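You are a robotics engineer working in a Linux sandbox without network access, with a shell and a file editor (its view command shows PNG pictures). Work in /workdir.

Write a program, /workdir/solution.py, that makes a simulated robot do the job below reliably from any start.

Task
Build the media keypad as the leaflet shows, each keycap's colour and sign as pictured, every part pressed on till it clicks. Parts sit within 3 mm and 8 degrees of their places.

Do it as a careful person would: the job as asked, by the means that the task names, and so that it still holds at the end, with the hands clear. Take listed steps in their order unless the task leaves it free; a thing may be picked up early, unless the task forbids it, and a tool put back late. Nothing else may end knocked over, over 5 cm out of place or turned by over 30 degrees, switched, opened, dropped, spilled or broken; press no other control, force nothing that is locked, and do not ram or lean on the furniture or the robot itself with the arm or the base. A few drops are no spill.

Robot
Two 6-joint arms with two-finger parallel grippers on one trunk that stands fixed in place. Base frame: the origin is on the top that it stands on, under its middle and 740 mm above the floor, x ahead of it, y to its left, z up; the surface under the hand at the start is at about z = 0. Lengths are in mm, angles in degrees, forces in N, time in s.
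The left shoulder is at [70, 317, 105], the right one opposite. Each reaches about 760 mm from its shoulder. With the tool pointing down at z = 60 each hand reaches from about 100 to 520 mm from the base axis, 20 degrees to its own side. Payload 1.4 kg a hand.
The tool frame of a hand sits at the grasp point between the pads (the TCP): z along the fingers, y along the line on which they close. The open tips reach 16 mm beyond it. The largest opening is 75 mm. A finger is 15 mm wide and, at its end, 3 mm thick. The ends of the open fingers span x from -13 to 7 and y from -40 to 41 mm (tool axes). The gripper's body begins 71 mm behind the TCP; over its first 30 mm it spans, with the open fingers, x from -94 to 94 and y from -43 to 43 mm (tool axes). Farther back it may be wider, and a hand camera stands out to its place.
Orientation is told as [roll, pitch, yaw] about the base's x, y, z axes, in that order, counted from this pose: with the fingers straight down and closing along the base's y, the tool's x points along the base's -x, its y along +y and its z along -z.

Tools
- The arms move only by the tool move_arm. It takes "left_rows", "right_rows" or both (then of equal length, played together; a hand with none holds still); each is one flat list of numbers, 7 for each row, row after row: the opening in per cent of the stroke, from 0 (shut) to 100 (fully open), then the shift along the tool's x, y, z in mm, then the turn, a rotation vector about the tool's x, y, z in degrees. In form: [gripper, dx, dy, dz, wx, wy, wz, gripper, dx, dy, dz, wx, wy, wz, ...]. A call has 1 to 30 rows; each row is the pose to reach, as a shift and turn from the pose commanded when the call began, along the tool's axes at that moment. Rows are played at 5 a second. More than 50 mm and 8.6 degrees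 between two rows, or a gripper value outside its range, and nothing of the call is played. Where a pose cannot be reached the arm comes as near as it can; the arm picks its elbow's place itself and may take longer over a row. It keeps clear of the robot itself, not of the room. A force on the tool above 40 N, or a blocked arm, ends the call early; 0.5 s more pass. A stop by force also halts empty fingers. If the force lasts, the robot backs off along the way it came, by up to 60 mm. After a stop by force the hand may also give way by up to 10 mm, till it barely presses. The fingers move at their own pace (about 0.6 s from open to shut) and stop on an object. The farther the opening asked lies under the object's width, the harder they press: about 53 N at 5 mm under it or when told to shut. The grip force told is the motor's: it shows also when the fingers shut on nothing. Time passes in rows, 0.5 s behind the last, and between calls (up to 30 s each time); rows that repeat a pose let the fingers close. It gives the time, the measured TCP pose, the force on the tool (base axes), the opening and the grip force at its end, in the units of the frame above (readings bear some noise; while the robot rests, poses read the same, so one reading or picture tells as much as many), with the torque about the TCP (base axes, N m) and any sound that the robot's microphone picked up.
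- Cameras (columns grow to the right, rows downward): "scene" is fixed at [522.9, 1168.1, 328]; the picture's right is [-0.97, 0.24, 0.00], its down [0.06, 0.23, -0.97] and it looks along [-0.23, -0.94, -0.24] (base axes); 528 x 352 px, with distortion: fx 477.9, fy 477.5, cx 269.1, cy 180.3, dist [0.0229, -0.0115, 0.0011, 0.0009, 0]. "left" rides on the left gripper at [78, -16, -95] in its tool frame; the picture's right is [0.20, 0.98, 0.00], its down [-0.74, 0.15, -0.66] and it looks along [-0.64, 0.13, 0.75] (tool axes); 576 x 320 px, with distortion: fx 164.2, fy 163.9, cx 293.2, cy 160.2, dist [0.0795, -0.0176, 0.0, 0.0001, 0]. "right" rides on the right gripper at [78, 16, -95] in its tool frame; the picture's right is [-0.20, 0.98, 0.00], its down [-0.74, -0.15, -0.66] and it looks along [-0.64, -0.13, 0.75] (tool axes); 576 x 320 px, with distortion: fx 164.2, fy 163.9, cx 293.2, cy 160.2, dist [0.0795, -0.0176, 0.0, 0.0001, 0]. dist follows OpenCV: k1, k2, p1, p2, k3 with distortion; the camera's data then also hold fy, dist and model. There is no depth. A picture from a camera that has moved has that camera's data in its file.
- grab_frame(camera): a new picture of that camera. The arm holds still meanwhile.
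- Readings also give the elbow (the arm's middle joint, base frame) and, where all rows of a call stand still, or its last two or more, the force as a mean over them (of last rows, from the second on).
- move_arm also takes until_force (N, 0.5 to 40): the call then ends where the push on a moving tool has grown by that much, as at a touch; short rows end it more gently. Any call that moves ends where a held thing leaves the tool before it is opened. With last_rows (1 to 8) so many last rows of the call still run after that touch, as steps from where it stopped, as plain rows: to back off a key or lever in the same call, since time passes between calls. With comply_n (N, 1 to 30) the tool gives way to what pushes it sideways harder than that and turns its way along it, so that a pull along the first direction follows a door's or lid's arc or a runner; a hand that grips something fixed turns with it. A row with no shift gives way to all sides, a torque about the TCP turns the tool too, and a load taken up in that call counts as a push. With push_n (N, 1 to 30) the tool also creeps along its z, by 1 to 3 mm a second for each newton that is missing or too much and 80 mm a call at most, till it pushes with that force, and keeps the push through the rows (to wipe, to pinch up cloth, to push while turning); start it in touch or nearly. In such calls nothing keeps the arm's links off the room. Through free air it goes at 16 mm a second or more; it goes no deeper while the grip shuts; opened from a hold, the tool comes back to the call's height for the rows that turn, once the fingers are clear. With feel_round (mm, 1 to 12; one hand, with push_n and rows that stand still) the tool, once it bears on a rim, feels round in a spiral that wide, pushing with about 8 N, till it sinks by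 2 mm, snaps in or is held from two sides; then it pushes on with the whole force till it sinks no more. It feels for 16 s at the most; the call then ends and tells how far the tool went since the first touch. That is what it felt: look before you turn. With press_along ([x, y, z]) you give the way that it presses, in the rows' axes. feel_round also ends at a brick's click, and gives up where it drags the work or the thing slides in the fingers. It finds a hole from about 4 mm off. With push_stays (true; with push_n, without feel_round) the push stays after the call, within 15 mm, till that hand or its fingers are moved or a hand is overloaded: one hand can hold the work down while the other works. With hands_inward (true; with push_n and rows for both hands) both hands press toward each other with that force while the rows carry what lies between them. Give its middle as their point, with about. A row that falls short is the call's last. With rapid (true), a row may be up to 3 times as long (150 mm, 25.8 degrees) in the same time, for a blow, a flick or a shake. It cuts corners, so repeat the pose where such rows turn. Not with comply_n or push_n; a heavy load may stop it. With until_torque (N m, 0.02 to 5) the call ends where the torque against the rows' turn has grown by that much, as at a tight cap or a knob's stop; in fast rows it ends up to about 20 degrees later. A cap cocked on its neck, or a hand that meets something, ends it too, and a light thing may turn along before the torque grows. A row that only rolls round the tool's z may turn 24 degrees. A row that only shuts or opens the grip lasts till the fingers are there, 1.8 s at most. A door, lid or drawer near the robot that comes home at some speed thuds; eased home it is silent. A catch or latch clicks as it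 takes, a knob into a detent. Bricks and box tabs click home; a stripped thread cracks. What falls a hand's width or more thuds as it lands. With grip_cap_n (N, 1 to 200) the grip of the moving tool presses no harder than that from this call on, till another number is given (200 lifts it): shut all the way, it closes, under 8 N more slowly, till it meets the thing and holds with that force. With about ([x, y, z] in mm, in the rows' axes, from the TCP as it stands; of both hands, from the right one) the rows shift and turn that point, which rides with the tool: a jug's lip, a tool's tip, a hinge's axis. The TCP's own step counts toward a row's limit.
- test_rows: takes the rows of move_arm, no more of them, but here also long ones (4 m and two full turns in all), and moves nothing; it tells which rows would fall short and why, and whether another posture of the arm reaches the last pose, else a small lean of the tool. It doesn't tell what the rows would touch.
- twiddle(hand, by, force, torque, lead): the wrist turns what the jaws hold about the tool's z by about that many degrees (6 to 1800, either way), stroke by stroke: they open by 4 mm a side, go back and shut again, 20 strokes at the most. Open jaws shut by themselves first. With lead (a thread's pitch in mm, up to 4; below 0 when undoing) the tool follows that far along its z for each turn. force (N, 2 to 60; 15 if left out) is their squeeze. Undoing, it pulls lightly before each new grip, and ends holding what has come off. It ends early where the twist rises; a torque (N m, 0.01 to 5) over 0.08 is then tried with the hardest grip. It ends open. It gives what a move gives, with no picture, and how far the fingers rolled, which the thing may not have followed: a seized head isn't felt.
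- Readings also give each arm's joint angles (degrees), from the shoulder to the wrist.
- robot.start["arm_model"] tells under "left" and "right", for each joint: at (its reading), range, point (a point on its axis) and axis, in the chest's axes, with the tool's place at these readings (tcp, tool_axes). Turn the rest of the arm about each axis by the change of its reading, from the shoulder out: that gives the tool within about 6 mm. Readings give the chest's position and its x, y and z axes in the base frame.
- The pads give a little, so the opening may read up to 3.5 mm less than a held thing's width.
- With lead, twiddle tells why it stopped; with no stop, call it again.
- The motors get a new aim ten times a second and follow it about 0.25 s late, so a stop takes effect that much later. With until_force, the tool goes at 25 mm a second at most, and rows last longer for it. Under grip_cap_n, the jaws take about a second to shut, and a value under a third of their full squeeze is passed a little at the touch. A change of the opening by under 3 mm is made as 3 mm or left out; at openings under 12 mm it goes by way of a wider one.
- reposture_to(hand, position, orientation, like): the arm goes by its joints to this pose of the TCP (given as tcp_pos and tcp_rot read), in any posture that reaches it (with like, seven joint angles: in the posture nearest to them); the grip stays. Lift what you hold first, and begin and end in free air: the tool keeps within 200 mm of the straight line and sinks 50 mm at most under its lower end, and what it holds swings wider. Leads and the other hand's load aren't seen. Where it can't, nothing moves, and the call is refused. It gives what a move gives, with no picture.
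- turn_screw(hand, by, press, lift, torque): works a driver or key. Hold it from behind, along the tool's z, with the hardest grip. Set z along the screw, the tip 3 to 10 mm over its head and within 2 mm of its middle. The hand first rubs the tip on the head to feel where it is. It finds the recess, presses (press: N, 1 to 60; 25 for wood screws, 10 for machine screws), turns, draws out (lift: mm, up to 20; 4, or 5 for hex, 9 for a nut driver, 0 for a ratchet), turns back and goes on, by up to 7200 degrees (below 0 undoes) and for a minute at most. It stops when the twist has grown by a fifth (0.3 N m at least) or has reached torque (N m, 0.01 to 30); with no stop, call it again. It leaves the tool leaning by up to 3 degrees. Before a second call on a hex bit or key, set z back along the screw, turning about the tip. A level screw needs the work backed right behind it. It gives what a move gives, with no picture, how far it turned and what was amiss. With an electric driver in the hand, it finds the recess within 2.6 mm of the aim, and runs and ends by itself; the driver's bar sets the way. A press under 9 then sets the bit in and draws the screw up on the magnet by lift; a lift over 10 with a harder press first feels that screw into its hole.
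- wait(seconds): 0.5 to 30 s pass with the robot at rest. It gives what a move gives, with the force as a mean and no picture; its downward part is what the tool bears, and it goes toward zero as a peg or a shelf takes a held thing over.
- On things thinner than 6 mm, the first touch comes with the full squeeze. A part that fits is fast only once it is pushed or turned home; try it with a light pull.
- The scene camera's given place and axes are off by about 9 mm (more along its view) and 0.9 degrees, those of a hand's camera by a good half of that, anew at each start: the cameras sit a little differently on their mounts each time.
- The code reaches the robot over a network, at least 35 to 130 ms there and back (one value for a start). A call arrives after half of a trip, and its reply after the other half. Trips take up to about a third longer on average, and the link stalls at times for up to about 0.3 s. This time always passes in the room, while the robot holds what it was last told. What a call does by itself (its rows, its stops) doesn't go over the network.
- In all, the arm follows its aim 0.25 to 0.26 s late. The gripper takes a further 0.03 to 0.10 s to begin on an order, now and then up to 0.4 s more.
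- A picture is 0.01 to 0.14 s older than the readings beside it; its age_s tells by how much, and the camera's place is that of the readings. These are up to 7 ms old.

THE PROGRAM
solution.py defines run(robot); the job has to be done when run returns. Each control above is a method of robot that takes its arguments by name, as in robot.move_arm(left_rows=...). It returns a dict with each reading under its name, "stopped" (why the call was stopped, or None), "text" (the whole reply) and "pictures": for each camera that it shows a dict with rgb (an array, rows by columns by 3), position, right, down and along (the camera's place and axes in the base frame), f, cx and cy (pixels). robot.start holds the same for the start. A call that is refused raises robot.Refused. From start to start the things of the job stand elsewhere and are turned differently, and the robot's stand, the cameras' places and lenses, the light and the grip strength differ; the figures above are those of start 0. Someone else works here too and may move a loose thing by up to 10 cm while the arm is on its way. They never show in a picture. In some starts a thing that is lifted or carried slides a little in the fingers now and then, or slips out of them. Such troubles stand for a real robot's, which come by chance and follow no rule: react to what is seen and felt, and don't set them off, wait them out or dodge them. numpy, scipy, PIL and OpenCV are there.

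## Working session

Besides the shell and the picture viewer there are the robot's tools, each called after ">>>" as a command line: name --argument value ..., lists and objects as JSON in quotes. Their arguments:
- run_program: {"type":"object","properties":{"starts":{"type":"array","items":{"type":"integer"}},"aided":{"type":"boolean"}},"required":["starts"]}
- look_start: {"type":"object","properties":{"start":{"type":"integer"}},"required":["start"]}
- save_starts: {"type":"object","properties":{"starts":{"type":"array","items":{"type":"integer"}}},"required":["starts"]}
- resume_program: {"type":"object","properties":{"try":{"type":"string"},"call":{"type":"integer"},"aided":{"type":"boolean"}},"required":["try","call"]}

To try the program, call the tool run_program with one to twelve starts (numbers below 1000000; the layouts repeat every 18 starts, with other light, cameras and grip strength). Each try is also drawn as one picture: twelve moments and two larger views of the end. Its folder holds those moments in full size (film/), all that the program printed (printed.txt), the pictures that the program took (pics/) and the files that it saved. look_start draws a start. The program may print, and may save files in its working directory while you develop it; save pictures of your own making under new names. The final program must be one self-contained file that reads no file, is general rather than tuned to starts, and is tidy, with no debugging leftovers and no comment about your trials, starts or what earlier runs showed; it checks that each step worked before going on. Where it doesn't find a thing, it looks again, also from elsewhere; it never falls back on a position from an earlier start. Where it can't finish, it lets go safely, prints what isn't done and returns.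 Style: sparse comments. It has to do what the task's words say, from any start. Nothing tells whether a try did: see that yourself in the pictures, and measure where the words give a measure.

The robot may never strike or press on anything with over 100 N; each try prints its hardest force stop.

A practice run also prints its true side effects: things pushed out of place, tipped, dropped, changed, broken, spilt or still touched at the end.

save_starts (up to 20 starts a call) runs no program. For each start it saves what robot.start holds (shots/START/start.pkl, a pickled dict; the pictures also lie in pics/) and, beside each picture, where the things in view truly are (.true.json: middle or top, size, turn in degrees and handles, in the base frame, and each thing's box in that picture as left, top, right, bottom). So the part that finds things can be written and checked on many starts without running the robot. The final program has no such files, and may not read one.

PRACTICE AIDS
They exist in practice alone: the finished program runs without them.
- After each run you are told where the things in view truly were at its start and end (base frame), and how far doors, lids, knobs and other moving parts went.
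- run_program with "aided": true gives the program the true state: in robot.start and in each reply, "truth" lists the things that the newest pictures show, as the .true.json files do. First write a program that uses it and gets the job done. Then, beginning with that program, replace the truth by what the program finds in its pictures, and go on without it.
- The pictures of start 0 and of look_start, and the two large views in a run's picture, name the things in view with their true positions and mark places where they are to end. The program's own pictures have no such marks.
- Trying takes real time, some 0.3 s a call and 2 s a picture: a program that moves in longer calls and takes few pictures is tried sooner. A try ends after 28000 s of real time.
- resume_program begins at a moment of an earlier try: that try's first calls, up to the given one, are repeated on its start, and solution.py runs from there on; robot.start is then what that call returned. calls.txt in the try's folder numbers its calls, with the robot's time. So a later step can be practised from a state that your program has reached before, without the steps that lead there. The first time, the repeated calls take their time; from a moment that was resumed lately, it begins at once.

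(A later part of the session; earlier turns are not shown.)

```bash
cd /workdir && wc -l src/* && cat src/j_job.py
```

```text
   111 src/a_geom.py
   136 src/b_models.py
   221 src/c_fit.py
    66 src/d_arm.py
   140 src/d_view.py
   276 src/e_hand.py
   224 src/f_kinds.py
    36 src/f_things.py
   174 src/g_room.py
   237 src/h_survey.py
   203 src/i_plan.py
   415 src/j_job.py
     2 src/z_run.py
  2241 total
class Mishap(Exception):
    """Something did not go as planned; the step is begun anew."""


class Job:
    """Picks each part, turns it handy if need be, and presses it home."""

    def __init__(self, robot):
        self.survey = Survey(robot)
        self.hand, self.room, self.planner = self.survey.hand, self.survey.room, Planner(self.survey)
        self.obstructed, self.drag = False, 0.0
        self.faults = Mishap, robot.Refused, ArithmeticError, ValueError, cv2.error

    def check(self, arrived=True):
        if self.survey.held and self.hand.width < 1.5:
            raise Mishap("it slipped out")
        if not arrived:
            raise Mishap("the arm did not get there")

    def go(self, pose, **options):
        self.check(self.hand.go([pose], **options))

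    def travel(self, pose):
        load = self.survey.load
        self.check(self.room.travel(self.room.above(pose, load), load))

    def lower(self, height, stride=4):
        """Straight up or down to a height, from where the hand stands."""
        self.go(self.room.leant(raised(self.hand.pose, height - self.hand.pose[2, 3])), stride=stride, rest=2)

    def bearing(self, height):
        """How far above a height the hand bears on something, allowing for the arm's unread bending."""
        return self.hand.pose[2, 3] - height + 0.058 * self.hand.give * self.hand.force[2]

    def feel(self, height, beyond=4):
        """Goes on down till it bears on something; how far above a height that was, or None."""
        hand = self.hand
        for _ in range(5):
            left = hand.pose[2, 3] - height
            if hand.force[2] > 3.2:
                return self.bearing(height)
            if left < -beyond:
                break
            self.check(hand.sink(1.6 * hand.give if hand.blocked else max(left, 0) + 1 + 3.2 * hand.give))
        return None

    def wanted(self):
        return list({site.kind.name: site.kind for site in SITES if site not in self.survey.seated}.values())

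    def refresh(self, near):
        """Finds the holder and the tray anew if they lay near a point."""
        for name in ("holder", "tray"):
            if self.room.low[name][0].gap([near]) < 110:
                self.survey.notice(self.survey.find(name), self.wanted())

    def hunt(self, kind):
        """Looks over the table till a part of a kind is seen."""
        self.hand.opening = 75
        for yaw in (0, 60, -60):
            for view in self.survey.sweep(yaw):
                if any(part.kind is kind for part in self.survey.notice(view, self.wanted())):
                    return
            self.survey.mistaken, self.survey.dropped = [], True
        raise Stuck(f"no {kind.name} is to be seen")

    def choose(self, kind):
        """The handiest part of a kind, or the likeliest if there is only one such; any on the case goes first."""
        def effort(part):
            tried = sum(norm((pose[:3, 3] - part.centre)[:2]) < 30 for pose in self.planner.failed)
            far = norm(part.centre - self.room.arm.root) - 300 * min(part.merit, 0.5)
            on_case = self.room.floor(part.centre) == CASE_HEIGHT
            return (far if kind is SWITCH else -1000 * part.refine().merit) + 400 * tried - 1500 * on_case

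        if not any(part.kind is kind for part in self.room.parts):
            self.hunt(kind)
        return min((part for part in self.room.parts if part.kind is kind), key=effort).refine()

    def examine(self, view, kind, near):
        """The part of a kind nearest to a point, measured closely and with its neighbours noted, or None."""
        for name in self.survey.HEIGHTS:
            if self.room.low[name][0].gap([near]) < (45 if name == "holder" else 12):
                self.survey.track(name, view)
        centre, rounds = near, [(self.wanted(), 55), ([kind], 130), (self.wanted(), 55)]
        for kinds, radius in rounds[:1] if self.room.floor(near) == CASE_HEIGHT else rounds:
            parts = [part for part in self.survey.notice(view, kinds, centre, radius) if part.kind is kind]
            part = min(parts, key=lambda part: norm(part.centre - near), default=None)
            if part and radius < 100 and norm(part.centre - centre) < 30:
                return part if part.refine().merit > 0.08 else None
            centre = part.centre if part and radius > 100 else centre
        return None

    def hover(self, grasp):
        """Brings the open fingers over a grasp, high enough for the camera to look down on the part."""
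        hand, point = self.hand, grasp.core[:3, 3]
        hand.opening = max(grasp.opening, 56)
        self.planner.failed.append(grasp.pose)
        self.travel(grasp.pose)
        self.planner.failed.pop()
        tips, eye = place(grasp.pose, fingers_at(grasp.opening, hand.opening)), (grasp.pose @ hand.mount)[:3, 3] - point
        clear = max([24] + [block.under(tips, 15).max() for block in self.room.blocks(point)]) + 4 - tips[:, 2].min()
        heights = np.linspace(max(0.68 * norm(eye[:2]) - eye[2], clear), clear, 4)
        poses = [raised(grasp.pose, height) for height in heights]
        self.go(next(filter(self.room.reaches, poses), poses[-1]), rest=1)

    def rake(self, part):
        """Draws a part nearer if it lies too far out for a grasp."""
        self.room.parts = [other for other in self.room.parts if other is part or norm(other.centre - part.centre) > 35]
        start, end = self.planner.stroke(part)
        if start is not None:
            self.hand.opening, self.survey.dropped = 0, True
            self.travel(end)
            self.go(raised(start, 28), stride=15)
            self.go(start, stride=6, rest=1)
            self.go(end, stride=6)
            part.lay(shift(*(end - start)[:3, 3]) @ part.pose)

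    def approach(self, site):
        """Measures a part from close by and brings the fingers over it; there is no grasp if it stands in its place."""
        part = known = self.choose(site.kind)
        over, steady, yaws = None, False, [-50] * self.survey.dropped + [50, 0]
        for looks in range(4 + len(yaws)):
            grasp = part and self.planner.grasp(site, part.pose, part, like=over)
            if grasp:
                step = offset(grasp.pose, over.pose) if over else np.full(6, 99)
                if norm(step[:2]) < 8 and norm(step[3:]) < 15:
                    return part, grasp
                self.hover(grasp)
                if steady and looks > 1:
                    return part, grasp
                view = self.survey.look()
            elif yaws:
                self.hand.opening = 75
                view = self.survey.look_at(known.centre, 55, yaws.pop(), 10, 30)
            else:
                break
            over, part = grasp, self.examine(view, site.kind, known.centre)
            if part and site.holds(part, self.survey.places["case"]):
                return part, None
            steady, known = part and norm(part.centre - known.centre) < 7, part or known
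        if part:
            self.planner.failed.append(part.pose)
            self.rake(part)
        else:
            self.room.parts = [other for other in self.room.parts
                               if other.kind is not known.kind or norm((other.centre - known.centre)[:2]) > 15]
            self.survey.mistaken.append(known)
        self.refresh(known.centre)
        raise Mishap("no way to grasp it" if part else "it is not where it was")

    def take(self, part, grasp):
        kind, hand, pose, goal = part.kind, self.hand, part.pose, grasp.pose
        hand.grip(grasp.opening)
        over = 2 * part.block.half[2] + 2.5 - place(goal, fingers_at(grasp.opening))[:, 2].min()
        self.go(raised(goal, over))
        hand.settle(raised(goal, over), 0.3 * grasp.spare, 2.0)
        tried = sum(norm((other[:3, 3] - goal[:3, 3])[:2]) < 20 for other in self.planner.failed)
        self.planner.failed.append(goal)
        if grasp.drop is None:
            self.lower(goal[2, 3])
            height, error = hand.pose[2, 3] - goal[2, 3] if hand.blocked else 0, 0
        else:
            self.lower(goal[2, 3] - grasp.drop - 1 - 3.2 * hand.give)
            height = self.feel(goal[2, 3] - grasp.drop)
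            height = error = -3 if height is None else height
        if height > 3.3 + hand.give / 3 + 1.5 * tried:
            raise Mishap("a finger met something")
        pose = kind.sighted(pose, part.eye, part.centre, part.floor[0] + error, part.floor[1])
        goal = shift(*(pose - part.pose)[:3, 3]) @ goal
        self.lower(goal[2, 3])
        if not (grasp.direct and hand.settle(goal, 0.45 * grasp.spare, 0.6 if kind is SWITCH else 0.9, 4)):
            hand.settle(goal, 0.7 * grasp.spare, 1.5, 5)
        # The full squeeze can shoot a switch out of the fingertips by its tapered top.
        hand.squeeze = LIGHT_GRIP if kind is SWITCH else FULL_GRIP
        hand.grip(0)
        if hand.width < 1.5:
            hand.grip(grasp.opening)
            raise Mishap("the fingers shut on nothing")
        self.planner.failed.pop()
        self.room.parts.remove(part)
        inside = grasp.held(hand.pose, pose)
        sure = -2.2 < hand.width - grasp.width < 0.3 and (not part.leans or kind is DISPLAY)
        self.survey.held, view = Held(kind, inside, sure, part.votes), self.survey.look()
        upright = not part.leans and pose[2, 2] > 0.99
        pitch = 0.3 if upright else 4 if part.leans or grasp.skew > 3 else 0.7
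        self.measure_hold(view, kind.gripped if upright else kind.model, (3, 0.3, 0.1, 0.3, pitch, 0.7))
        self.survey.held.reread(view)
        self.check(self.room.lift(self.survey.load))

    def measure_hold(self, view, model, slack):
        """Fits the held part in a view; the slack runs across, along the closing line, and down."""
        held, axes = self.survey.held, hand_frame(view.hand[:3, 1], 0)[:3, :3]
        stiffness = np.kron(np.eye(2), axes) @ np.diag(1 / np.square(slack)) @ np.kron(np.eye(2), axes.T)
        guess = view.hand @ held.pose
        around, signed = place(guess, held.kind.model.corners), held.kind.marks and model is held.kind.gripped
        fits = [Fit(model, [view], shift(*axes[:, 0] * aside) @ guess, stiffness, ((1, 12),), guess, around)
                for aside in ((0, 2, -2, 4, -4) if signed else (0, 2, -2))]
        fit = min(fits, key=lambda fit: (-held.kind.legible(view, fit.pose) if signed else 0, fit.cost))
        held.pose, step = inverse(view.hand) @ fit.pose, offset(fit.pose, guess)
        held.sure &= abs(step[5]) < 2.7 and (norm(step[:2]) < 5 or model is held.kind.model)

    def set_down(self, site):
        held, hand = self.survey.held, self.hand
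        pose, rest = self.planner.put_down(site, held)
        self.planner.left.append(pose)
        self.travel(pose)
        self.go(raised(pose, 7), stride=15)
        self.lower(pose[2, 3] - 6)
        height = self.feel(pose[2, 3])
        if height is not None and height > 9.5 and not held.baulked:
            held.baulked = True
            self.planner.failed.append(pose)
            raise Mishap("something lies in the way")
        hand.ease()
        self.let_go(10)
        self.room.parts.append(Part(held.kind, rest))

    def let_go(self, more):
        self.survey.held = None
        self.hand.grip(self.hand.width + more)

    def see_case(self, same_height=False):
        """Measures the case and the held part in one view; false if either has to be approached anew."""
        view, held = self.survey.look(), self.survey.held
        if not self.survey.track("case", view, same_height):
            self.survey.track("case", self.survey.find("case"))
            return False
        before = held.pose
        self.measure_hold(view, held.kind.gripped, (3, 0.2, 0.1, 0.3, 0.3, 0.5))
        step = offset(held.pose, before)
        if norm(step[:3]) < 0.7 and abs(step[5]) < 0.6:
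            held.pose = before
        return not held.reread(view) and held.sure

    def goal(self, seat, height):
        """The hand's pose that holds the part at a height over a pose in the case."""
        return self.survey.places["case"] @ raised(seat, height) @ inverse(self.survey.held.pose)

    def aim(self, site, pose, fine):
        """Settles the hand just above a pose, so that sinking will bring it there."""
        hand, held = self.hand, self.survey.held
        foot = place(held.pose, (0, 0, -held.kind.foot))
        drift = hand.slant(place(hand.pose, foot)) * (site.entry - site.clear)
        if norm(offset(pose, hand.pose)[:3]) > site.clear - site.entry + 6:
            self.go(raised(pose, site.clear - site.entry + 2), stride=12)
        pose = shift(*drift) @ pose
        if hand.settle(pose, fine, 1.2, 4, foot):
            return
        self.obstructed = norm(offset(pose @ shift(*foot), hand.pose @ shift(*foot))[:2]) > 3.2
        if self.obstructed:
            raise Mishap("something on the case is in the way")
        hand.settle(pose, fine, 1.2, 4, foot)

    def touch_off(self, site, pose):
        """Rests the held part on the bare plate, which tells its height in the fingers."""
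        hand, held = self.hand, self.survey.held
        self.aim(site, pose, 1.5)
        error = self.feel(pose[2, 3], 5)
        self.lower(hand.pose[2, 3] + (5 if held.kind.foot else 24), 6)
        self.drag = min(hand.force[2], -0.9)
        if error is None or error > 5:
            return False
        ray = held.kind.centre(held.pose) - hand.mount[:3, 3]
        held.pose = shift(*ray * error / -(hand.pose[2, :3] @ ray)) @ held.pose
        return True

    def offer(self, site, pose, again):
        """Lowers the held part into its place and pushes it if it seems to have found it; how high it then stands."""
        hand, seated = self.hand, pose[2, 3] - site.entry
        self.aim(site, pose, site.fine)
        hand.snapped = False
        if self.feel(seated + site.catch, 6) is None:
            return -math.inf
        if (-5 if again and site.kind is not SWITCH else site.inside) < self.bearing(seated) < site.entry + 2:
            self.check(hand.wiggle(9, 5 if again else 3))
        height = self.bearing(seated)
        if -5 < height < site.doubt and site.kind is not SWITCH:
            self.push()
        return height

    def tug(self):
        """Lifts the held part a little; if the case's weight hangs on it, it is worked in further instead."""
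        hand, height = self.hand, self.hand.pose[2, 3]
        self.lower(height + 9)
        fast = hand.force[2] < self.drag - 1.3
        if fast:
            self.lower(height)
            self.feel(height)
            self.check(hand.wiggle(9, 4))
            self.push()
        return fast

    def insert(self, site):
        """Puts the held part into its place; false if it has to be put down first."""
        held, near, obstacles = self.survey.held, False, 0
        for tries, aside in enumerate(((0, 0), (0, 0), (0.9, 0), (-0.9, 0), (0, 0.8), (0, -0.8), (1.8, 0), (-1.8, 0))):
            seat = self.planner.insertion(site, held.pose) if held.sure and obstacles < 3 else None
            if seat is None:
                break
            if not near:
                bare = frame(seat[:3, :3], site.bare)
                self.travel(self.goal(bare, 0))
                near = self.see_case() and self.touch_off(site, self.goal(bare, 0))
                obstacles += not near
            if near:
                self.go(self.goal(seat, site.watch) @ shift(-10 * (held.kind is DISPLAY), 0, 0), stride=12, rest=1)
                near = self.see_case(same_height=True)
            if near:
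                height = self.offer(site, self.goal(seat, site.entry) @ shift(*aside, 0), tries > 0)
                inside = self.hand.snapped or site.kind is SWITCH and -5 < height < site.inside
                if inside or self.tug():
                    self.fasten(site, tight=not inside)
                    return True
                self.lower(max(self.hand.pose[2, 3], self.goal(seat, site.clear)[2, 3]) + 2, 6)
                if not -5 < height < site.entry + 2.5:
                    near, obstacles = False, obstacles + 1
        self.obstructed = obstacles > 2
        return False

    def push(self):
        for force in (20, 30):
            if not self.hand.snapped:
                self.check(self.hand.stay(7, push_n=force, press_along=(-self.hand.pose[2, :3]).tolist()))
        self.hand.ease()

    def press(self, site):
        """Presses on a part in its place with shut fingertips; false if they do not meet it where they should."""
        hand, kind = self.hand, site.kind
        top = (0, 4 * (kind is DISPLAY), kind.high[2] - 0.8 * (kind is SWITCH))
        top = place(self.survey.places["case"] @ site.pose, top)
        lowest_edge = 0 if kind is SWITCH else -5 * np.clip(8 * hand.pose[2, 0], -1, 1)
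        pose = frame(hand.pose[:3, :3], top) @ shift(-1.85 - lowest_edge, 0, -16.8)
        self.lower(pose[2, 3] + 11, 6)
        hand.grip(0)
        hand.settle(shift(*hand.slant(top) * -4) @ raised(pose, 1.5), 1.2, 1.8)
        height = self.feel(pose[2, 3] + 1.5)
        met = height is not None and -4 < height < 4
        if met:
            self.push()
        return met

    def fasten(self, site, tight):
        """Lets go of a part in its place, and presses on it if it has not clicked yet."""
        self.hand.ease()
        self.let_go(12)
        self.survey.dropped = True
        self.room.parts.append(Part(site.kind, self.survey.places["case"] @ site.pose))
        if not (self.hand.snapped or self.press(site) and (self.hand.snapped or tight)):
            raise Mishap("no click was heard")

    def recover(self):
        held = self.survey.held
        if held and self.hand.width < 1.5:
            self.survey.held, self.survey.dropped = None, True
            self.room.parts.append(Part(held.kind, held.kind.settled(self.hand.pose @ held.pose)[0]))
        self.room.lift(self.survey.load)

    def attempt(self, site):
        """One round of fetching a part and fitting it; true if it is home."""
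        survey = self.survey
        if survey.held is None:
            part, grasp = self.approach(site)
            if grasp is None:
                return self.press(site)
            self.take(part, grasp)
        if not self.obstructed and self.insert(site):
            return True
        self.set_down(site)
        if self.obstructed:
            self.hand.opening, self.obstructed, survey.dropped, survey.mistaken = 75, False, True, []
            for yaw in (0, 70, -70):
                view = survey.look_at(survey.places["case"][:3, 3], 70, yaw)
                survey.track("case", view)
                survey.notice(view, [site.kind], survey.places["case"][:3, 3], 90)
        return False

    def mount(self, site):
        self.planner.left, self.survey.dropped, self.hand.snapped = [], False, False
        for _ in range(16):
            try:
                if self.attempt(site):
                    clicked = self.hand.snapped
                    self.room.lift()
                    if not clicked:
                        print(f"{site.name}: pressed home, but no click was heard")
                    elif not self.hand.snapped:
                        raise Mishap("it came loose again")
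                    self.survey.seat(site)
                    return
            except self.faults as mishap:
                print(f"{site.name}: {mishap}; trying again")
                self.recover()
        raise Stuck(f"the {site.name} could not be fitted")

    def withdraw(self):
        """Puts down what is held and leaves the hand clear."""
        try:
            if self.survey.held:
                self.set_down(SITES[len(self.survey.seated)])
        except (Stuck, *self.faults):
            self.let_go(10)
        self.room.lift()
        self.hand.go([raised(self.hand.pose, 40)])

    def work(self):
        try:
            self.survey.begin()
            for site in SITES:
                self.mount(site)
        except (Stuck, *self.faults) as stuck:
            print(f"Stopped: {stuck}.")
        self.withdraw()
        missing = [site.name for site in SITES if site not in self.survey.seated]
        print("Not fitted: " + ", ".join(missing) if missing else "The keypad is built.")
```

```bash
cd /workdir && cat src/e_hand.py | sed -n 1,276p; cat dev/mk.sh; cat dev/ins.py; ls runs 2>/dev/null | tail -20; ls
```

```text
PLAY = np.array([0.21, 0.52, 0.48, 0.24, 0.26, 0.24])
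STRAIGHT = 52.0
FULL_GRIP, LIGHT_GRIP = 200, 25


class Sight:
    """The case or the holder as one view shows it, in the hand's frame."""

    def __init__(self, name, height, view, fit):
        self.name, self.height, self.q, self.side = name, height, view.q, view.side
        self.seen, self.information, self.cost = inverse(view.hand) @ fit.pose, fit.information, fit.cost / fit.area


class Gauge:
    """Learns from flat things on the table how the true arm differs from its readings."""

    def __init__(self, arm):
        self.arm, self.marks = arm, {}
        zeros = [0, -1, 0, 0, 0, 0], [0, 2, 2, 2, 2, 2]
        sag = [0, 0.06, 0.08, 0.7, 0, 0], [0, 0.08, 0.1, 0.3, 0.2, 0]
        backlash = [0.14, 0, 0, 0, 0.08, 0.08], [0.04, 0, 0, 0.03, 0.05, 0.04]
        flange = [-2.2, 1.5, 0, -0.2, 0, 0], [1.2, 1.2, 1.2, 0.3, 0.3, 0.3]
        self.state, doubt = np.hstack([zeros, sag, backlash, flange])
        self.spread = np.diag(doubt ** 2)

    def bend(self, q, side):
        return self.state[:6] + self.state[6:12] * self.arm.weight(q) - self.state[12:18] * side

    def flange(self):
        return nudge(np.eye(4), self.state[18:24])

    def hand(self, q, side):
        return self.arm.pose(q + self.bend(q, side)) @ self.flange()

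    def mark(self, name):
        x, y, z, yaw = self.state[self.marks[name]]
        return shift(x, y, z) @ spin(0, 0, yaw)

    def rates(self, q, side, point):
        """How each unknown shifts and turns the hand at a point, and how each joint does."""
        hand, J = self.hand(q, side), self.arm.rates(q + self.bend(q, side), point)[1]
        R, H = hand[:3, :3], np.zeros((6, len(self.state)))
        H[:, :18] = np.hstack([J, J * self.arm.weight(q), -J * side])
        H[:3, 18:21], H[3:, 21:24] = R, R
        H[:3, 21:24] = np.radians(cross(R.T, point - hand[:3, 3])).T
        return H, J

    def agreed(self, views):
        """The gauge taught by those views, one sight of each, that agree best; and their number."""
        options = [(0, 0, self)]
        for first, sights in enumerate(views):
            for lead in sights:
                score, count, gauge = 0, 0, self
                for choices in [[lead]] + views[first + 1:] + views[:first]:
                    steps = [(*gauge.taught(sight), sight) for sight in choices]
                    steps = [(2 - (surprise / 6) ** 2 - 5 * min(sight.cost, 0.3), taught)
                             for taught, surprise, sight in steps if surprise < 6.5]
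                    if steps:
                        gain, gauge = max(steps, key=lambda step: step[0])
                        score, count = score + gain, count + 1
                options.append((score, count, gauge))
        return max(options, key=lambda option: option[0])[:0:-1]

    def taught(self, sight):
        """The gauge after a sight, and how unlikely that sight was, in standard deviations."""
        gauge = copy.copy(self)
        gauge.marks = dict(self.marks)
        return gauge, gauge.learn(sight)

    def learn(self, sight):
        name, q, side, seen = sight.name, sight.q, sight.side, sight.seen
        if name not in self.marks:
            pose = self.hand(q, side) @ seen
            self.marks[name] = np.arange(4) + len(self.state)
            self.state = np.r_[self.state, pose[:2, 3], sight.height, heading(pose[:3, 0])]
            self.spread = np.pad(self.spread, (0, 4))
            self.spread[self.marks[name], self.marks[name]] = np.array([100, 100, 0.3, 30]) ** 2
        before = self.state.copy()
        for _ in range(3):
            pose = self.hand(q, side) @ seen
            H, J = self.rates(q, side, pose[:3, 3])
            H[[0, 1, 2, 5], self.marks[name]] = -1
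            noise = 4 * np.linalg.inv(sight.information + 1e-3 * np.eye(6)) + 0.07 ** 2 * J @ J.T
            noise += np.diag(np.repeat([0.4, 0.15], 3) ** 2)
            surprise = offset(self.mark(name), pose) + H @ (self.state - before)
            total = H @ self.spread @ H.T + noise
            gain = self.spread @ H.T @ np.linalg.inv(total)
            self.state = before + gain @ surprise
        self.spread = self.spread - gain @ total @ gain.T
        return math.sqrt(surprise @ np.linalg.solve(total, surprise))


class Hand:
    """The left hand: where it truly is, how to move it, and what its camera sees."""

    def __init__(self, robot):
        self.robot, self.arm = robot, Arm(robot.start)
        self.gauge = Gauge(self.arm)
        self.q, self.lag, self.side, self.opening = self.arm.rest, np.zeros(6), np.zeros(6), 75.0
        self.snapped, self.barred, self.squeeze = False, [], FULL_GRIP
        self.note(robot.start, self.q)
        view = View(robot.start["pictures"]["left"])
        self.lens, self.balance, self.mount = view.lens, None, None
        self.drawn_mount = inverse(self.arm.pose(self.q)) @ view.pose

    def note(self, reply, aim):
        R = Rotation.from_euler("xyz", reply["left_tcp_rot"], degrees=True).as_matrix() @ np.diag([-1.0, 1, -1])
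        self.reply, self.width = reply, reply["left_width"]
        self.force = np.array(reply.get("left_mean force") or reply["left_force"])
        self.blocked = self.force[2] > 2.2
        heard = str(reply.get("heard"))
        self.snapped = (self.snapped or "snap" in heard or "click" in heard) and "pop" not in heard
        self.follow(frame(R, reply["left_tcp_pos"]), np.array(reply["left_joint angles"])[Arm.JOINTS], aim)

    def follow(self, tool, rough, aim):
        q = self.arm.solve(tool, rough)
        q = rough if q is None or np.abs(q - rough).max() > 1 else q
        self.side = np.clip(self.side + (q - self.q) / 0.15, -1, 1)
        trail = np.where(np.abs(q - self.q) > 0.15, np.sign(q - self.q), aim - q)
        self.q, self.lag = q, np.clip(trail, -PLAY, PLAY)

    @property
    def pose(self):
        return self.gauge.hand(self.q, self.side)

    @property
    def give(self):
        """How far the arm yields to each newton that presses on the hand from below."""
        return 0.036 * float(np.square(self.arm.rates(self.q)[1][2]).sum())

    def joints(self, pose, near=None):
        """The readings at which the hand is at that pose, or None."""
        q = self.arm.solve(pose @ inverse(self.gauge.flange()), near)
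        return None if q is None else q - self.gauge.bend(q, 0)

    def rows(self, poses):
        steps = [inverse(poses[0]) @ pose for pose in poses[1:]]
        return [float(v) for step in steps for v in (self.opening / 0.75, *step[:3, 3], *turn_vector(step))]

    def clears(self, pose):
        """Asks the robot whether the arm keeps off its own body at a pose near the shoulder."""
        inward = (self.arm.root - pose[:3, 3]) * (1, 1, 0)
        if norm(inward) > 230:
            return True
        q = self.joints(shift(*unit(inward) * 3) @ raised(pose, -5))
        if q is None or any(np.abs(q - other).max() < 2.5 for other in self.barred):
            return False
        rows = self.rows([self.arm.pose(between) for between in np.linspace(self.q + self.lag, q, 5)])
        if "no clear posture" in self.robot.test_rows(left_rows=rows)["text"]:
            self.barred.append(q)
            return False
        return True

    def send(self, aims, sunk=None, **options):
        """Commands joint angles; a hand that bears on something has its command sunk into it, which is taken back."""
        sunk = self.blocked * min(self.force[2], 6) * self.give if sunk is None else sunk
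        aims = aims + aims[-1:] * int(np.clip(4 + (STRAIGHT - aims[-1][2]) / 6, 0, 4))
        poses = [raised(self.arm.pose(self.q + self.lag), -sunk)]
        options["grip_cap_n"] = FULL_GRIP if "push_n" in options else self.squeeze
        for first in range(0, len(aims), 24):
            poses = poses[-1:]
            for aim in aims[first:first + 24]:
                step = offset(self.arm.pose(aim), poses[-1])
                count = int(max(norm(step[:3]) / 47, norm(step[3:]) / 8)) + 1
                poses += [nudge(poses[-1], step * (i + 1) / count) for i in range(count)]
            try:
                self.note(self.robot.move_arm(left_rows=self.rows(poses), **options), aim)
            except self.robot.Refused:
                return False
            if self.reply["stopped"]:
                return False
        return True

    def aims(self, stations, stride):
        """Commands that lead through these joint angles, leading each joint by its play."""
        aims, last = [self.q + self.lag], self.q - self.gauge.state[12:18] * self.side
        for q in stations:
            way = np.where(np.abs(q - last) > 0.04, np.sign(q - last), 0)
            lead = way * (PLAY + self.gauge.state[12:18])
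            still = np.clip(aims[-1], last - 1.5 * PLAY, last + 1.5 * PLAY)
            start, aim = np.where(way, last + lead, still), np.where(way, q + lead, still)
            steps = [self.arm.rates(between)[1] @ (aim - start) for between in np.linspace(start, aim, 3)]
            rows = [max(norm(step[:3]) / stride, norm(step[3:]) / 6.5) for step in steps]
            rows.append(np.abs(aim - start)[1:4].max() / (2.5 if min(start[2], aim[2]) < STRAIGHT else 6))
            count = int(max(rows)) + 1
            aims += list(np.linspace(start, aim, count + 1)[1:])
            last = np.where(way, q, last)
        return aims[1:]

    def go(self, poses, stride=30, rest=0, **options):
        stations = [self.joints(pose) for pose in poses]
        if any(self.arm.room(q) < 0 for q in stations):
            return False
        aims = self.aims(stations, stride)
        return self.send(aims + aims[-1:] * rest, **options)

    def creep(self, pose, point, weights):
        """The small step of the fewest joints that brings a point of the hand there; the others rest mid-play."""
        now, slack = self.pose, self.gauge.state[12:18]
        J = self.arm.rates(self.q + self.gauge.bend(self.q, self.side), place(now, point))[1] * weights[:, None]
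        error = offset(pose @ shift(*point), now @ shift(*point)) * weights
        options = []
        for used in itertools.product((0, 1), repeat=6):
            A = J * used
            step = np.linalg.solve(A.T @ A + 0.05 * np.eye(6), A.T @ error)
            lead = (np.sign(step) * (PLAY + slack) - slack * self.side) * used
            risk = np.linalg.norm(J, axis=0) * (0.2 * np.abs(lead - self.lag) + 0.03) * used
            options.append((norm(A @ step - error) ** 2 + norm(risk) ** 2 + 9 * (not any(used)), step + lead))
        return self.q + min(options, key=lambda option: option[0])[1]

    def settle(self, pose, sideways=0.6, upright=1.0, tries=6, point=(2, 0, 16)):
        """Creeps up on a pose until a point of the hand is where it belongs."""
        weights = np.array([1, 1, min(sideways / upright, 2), 0.4, 0.4, 0.4])
        for _ in range(tries):
            error = offset(pose @ shift(*point), self.pose @ shift(*point))
            if norm(error[:2]) < sideways and abs(error[2]) < upright and norm(error[3:]) < 2.2:
                return True
            if not (self.go([pose], stride=8) if norm(error) > 8 else self.send([self.creep(pose, point, weights)])):
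                break
        return False

    def slant(self, point):
        """How a point moves for each millimetre that the shoulder alone lowers it."""
        rate = self.arm.rates(self.q, point)[1][:3, 1]
        return rate / -rate[2]

    def sink(self, depth, rolls=(0, 0)):
        """Lowers the hand by the shoulder alone, which keeps the other joints' play out of it; then rolls it."""
        lag = self.lag * self.blocked
        lag[1] = max(lag[1], PLAY[1])
        turned = np.eye(6)[1] * depth / -self.arm.rates(self.q)[1][2, 1]
        aims = list(np.linspace(self.q + lag, self.q + lag + turned, int(depth / 3) + 2)[1:])
        return self.send(aims + [aims[-1] + np.eye(6)[5] * roll for roll in rolls], 0)

    def wiggle(self, force, roll):
        """Rolls to and fro while bearing down, so that a part slides down a chamfer."""
        return self.sink(max(force - self.force[2], 0) * self.give, (roll, roll, -roll, -roll) * 3 + (0, 0, 0))

    def ease(self):
        """Takes back a push without moving."""
        for _ in range(4):
            if self.force[2] > 3:
                self.stay(3, min(0.8 * self.give * self.force[2], 40))

    def stay(self, rows, sunk=0, **options):
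        return self.send([self.q + self.lag] * rows, sunk, **options)

    def grip(self, opening):
        """Moves the fingers with the joints mid-play, or their shudder would shift the arm."""
        self.opening = opening
        self.send([self.q] * (3 if opening else 5), 0)

    def look(self):
        if self.q[2] < STRAIGHT:
            self.stay(2)  # A nearly straight arm is slow to come to rest.
        view = View(self.robot.grab_frame(camera="left")["pictures"]["left"], self.lens, self.balance)
        self.follow(view.pose @ inverse(self.drawn_mount), self.q, self.q + self.lag)
        view.q, view.side, self.balance = self.q, self.side, view.balance
        if self.mount is None:
            self.find_fingers(view)
        self.locate(view).hide(finger_pieces(self.width, more=1.0), view.hand)
        return view

    def locate(self, view):
        view.hand = self.gauge.hand(view.q, view.side)
        view.pose = view.hand @ self.mount
        return view

    def find_fingers(self, view):
        """Measures where the camera sits on the hand."""
        view.pose = self.drawn_mount
        fit = Fit(Model(finger_pieces(self.width)), [view], np.eye(4), (5, 0.1), ((8, 8), (4, 8), (2, 6), (1, 8)))
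        # The pads meet things a little beyond the fingers' visible ends.
        self.mount = shift(0.8, 0, -1.2) @ inverse(fit.pose) @ self.drawn_mount


#!/bin/bash
cd /workdir; cat src/[a-y]_*.py dev/rec.py dev/x0.py dev/$1.py > solution.py; python -c "compile(open('solution.py').read(),'s','exec')"
import sys,glob,re
for d in sorted(glob.glob('/workdir/runs/%s_*'%sys.argv[1])):
    s=d[-3:]+':'
    for l in open(d+'/out.txt'):
        m=re.match(r'\[(\d+)\] (.*)',l)
        if not m: continue
        c,t=m.group(1),m.group(2).strip()
        if t.startswith('=='): s+=' |'+(t.split()[2] if 'switch' in t else t[3:5])
        elif t.startswith('touch off'): s+=' t'+(t.split()[-1][:-1] if 'True' in t else 'FAIL')
        elif t.startswith('offer'): s+=' '+('*' if 'snap' in t else t.split()[1])
        elif t.startswith('press'): s+='*' if 'snap' in t else ' p'+t.split()[1]
        elif t.startswith('put down'): s+=' v'
        elif 'trying again' in t: s+=' !%s@%s'%(t.split(': ')[1].split(';')[0].split()[-1],c)
        elif t.startswith('SIGN'): s+=' SIGN'
        elif t.startswith('!!') and 'None' not in t.split()[1]: s+=' STOP@'+c
        elif t.startswith(('Stopped','Not fit','The key','LIMIT','Trace','FAULT')): s+=' '+t[:40]
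    print(s[:int(sys.argv[2]) if len(sys.argv)>2 else 420])
050_start303
050_start304
050_start305
050_start306
050_start307
050_start308
051_start309
051_start310
051_start311
051_start312
051_start313
051_start314
052_start315
052_start316
052_start317
052_start318
052_start319
052_start320
052_start321
052_start322
dev
pics
runs
shots
solution.py
src
start0
```

```bash
cd /workdir && cat src/f_things.py; cat dev/join.py
```

```text
def at_height(z, places):
    return [(x, y, z) for x, y in places]


def case_probes(filled=0):
    holes = at_height(CASE_HEIGHT, HOLES[filled:] + [SLOT])
    plain = at_height(CASE_HEIGHT, [(x, y) for x in (14, 54) for y in (-20, 0, 20)] + [(x, 0) for x, _ in HOLES[:3]])
    return [("grey", 1, border(CASE_HEIGHT, 118, 78)), ("grey", -0.5, border(CASE_HEIGHT, 140, 100)),
            ("table", 0.5, border(0, 146, 106)), ("grey", 0.5, plain), ("dark", -0.5, plain),
            ("dark", len(holes) / 7, holes)]


def holder_probes():
    return [("orange", 1, border(12, 192, 88, 8)), ("orange", -1, border(12, 218, 114, 8))]


def tray_probes():
    return [("grey", 1, border(6, 214, 114, 8)), ("table", 1, border(4, 244, 144, 8)),
            ("paper", -0.5, border(6, 150, 90, 4))]


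def leaflet_face():
    """The printed face's frame in the leaflet's own: x along its foot, y up its slope."""
    return shift(0, -96, 0) @ spin(63, 0, 0)


def leaflet_probes():
    def face(xs, ys):
        return place(leaflet_face(), [(x, y, 0) for x in xs for y in ys])

    foot, low, high = np.linspace(-200, 200, 11), (6, 22, 42, 68), (100, 160, 220, 280)
    return [("table", -1, face(foot, [7])), ("table", 1, [(x, -105, 0) for x in foot]),
            ("table", -1, face((-203, 203), low)), ("table", 1, face((-217, 217), low)),
            ("paper", 0.7, face((-203, 203), high)), ("paper", -0.7, face((-218, 218), high))]


import glob,sys
def joined(pattern): return '\n\n\n'.join(open(f).read().strip('\n') for f in sorted(glob.glob('/workdir/src/'+pattern)))+'\n'
if __name__=='__main__': open('/workdir/solution.py','w').write(joined('[a-z]_*.py'))
```

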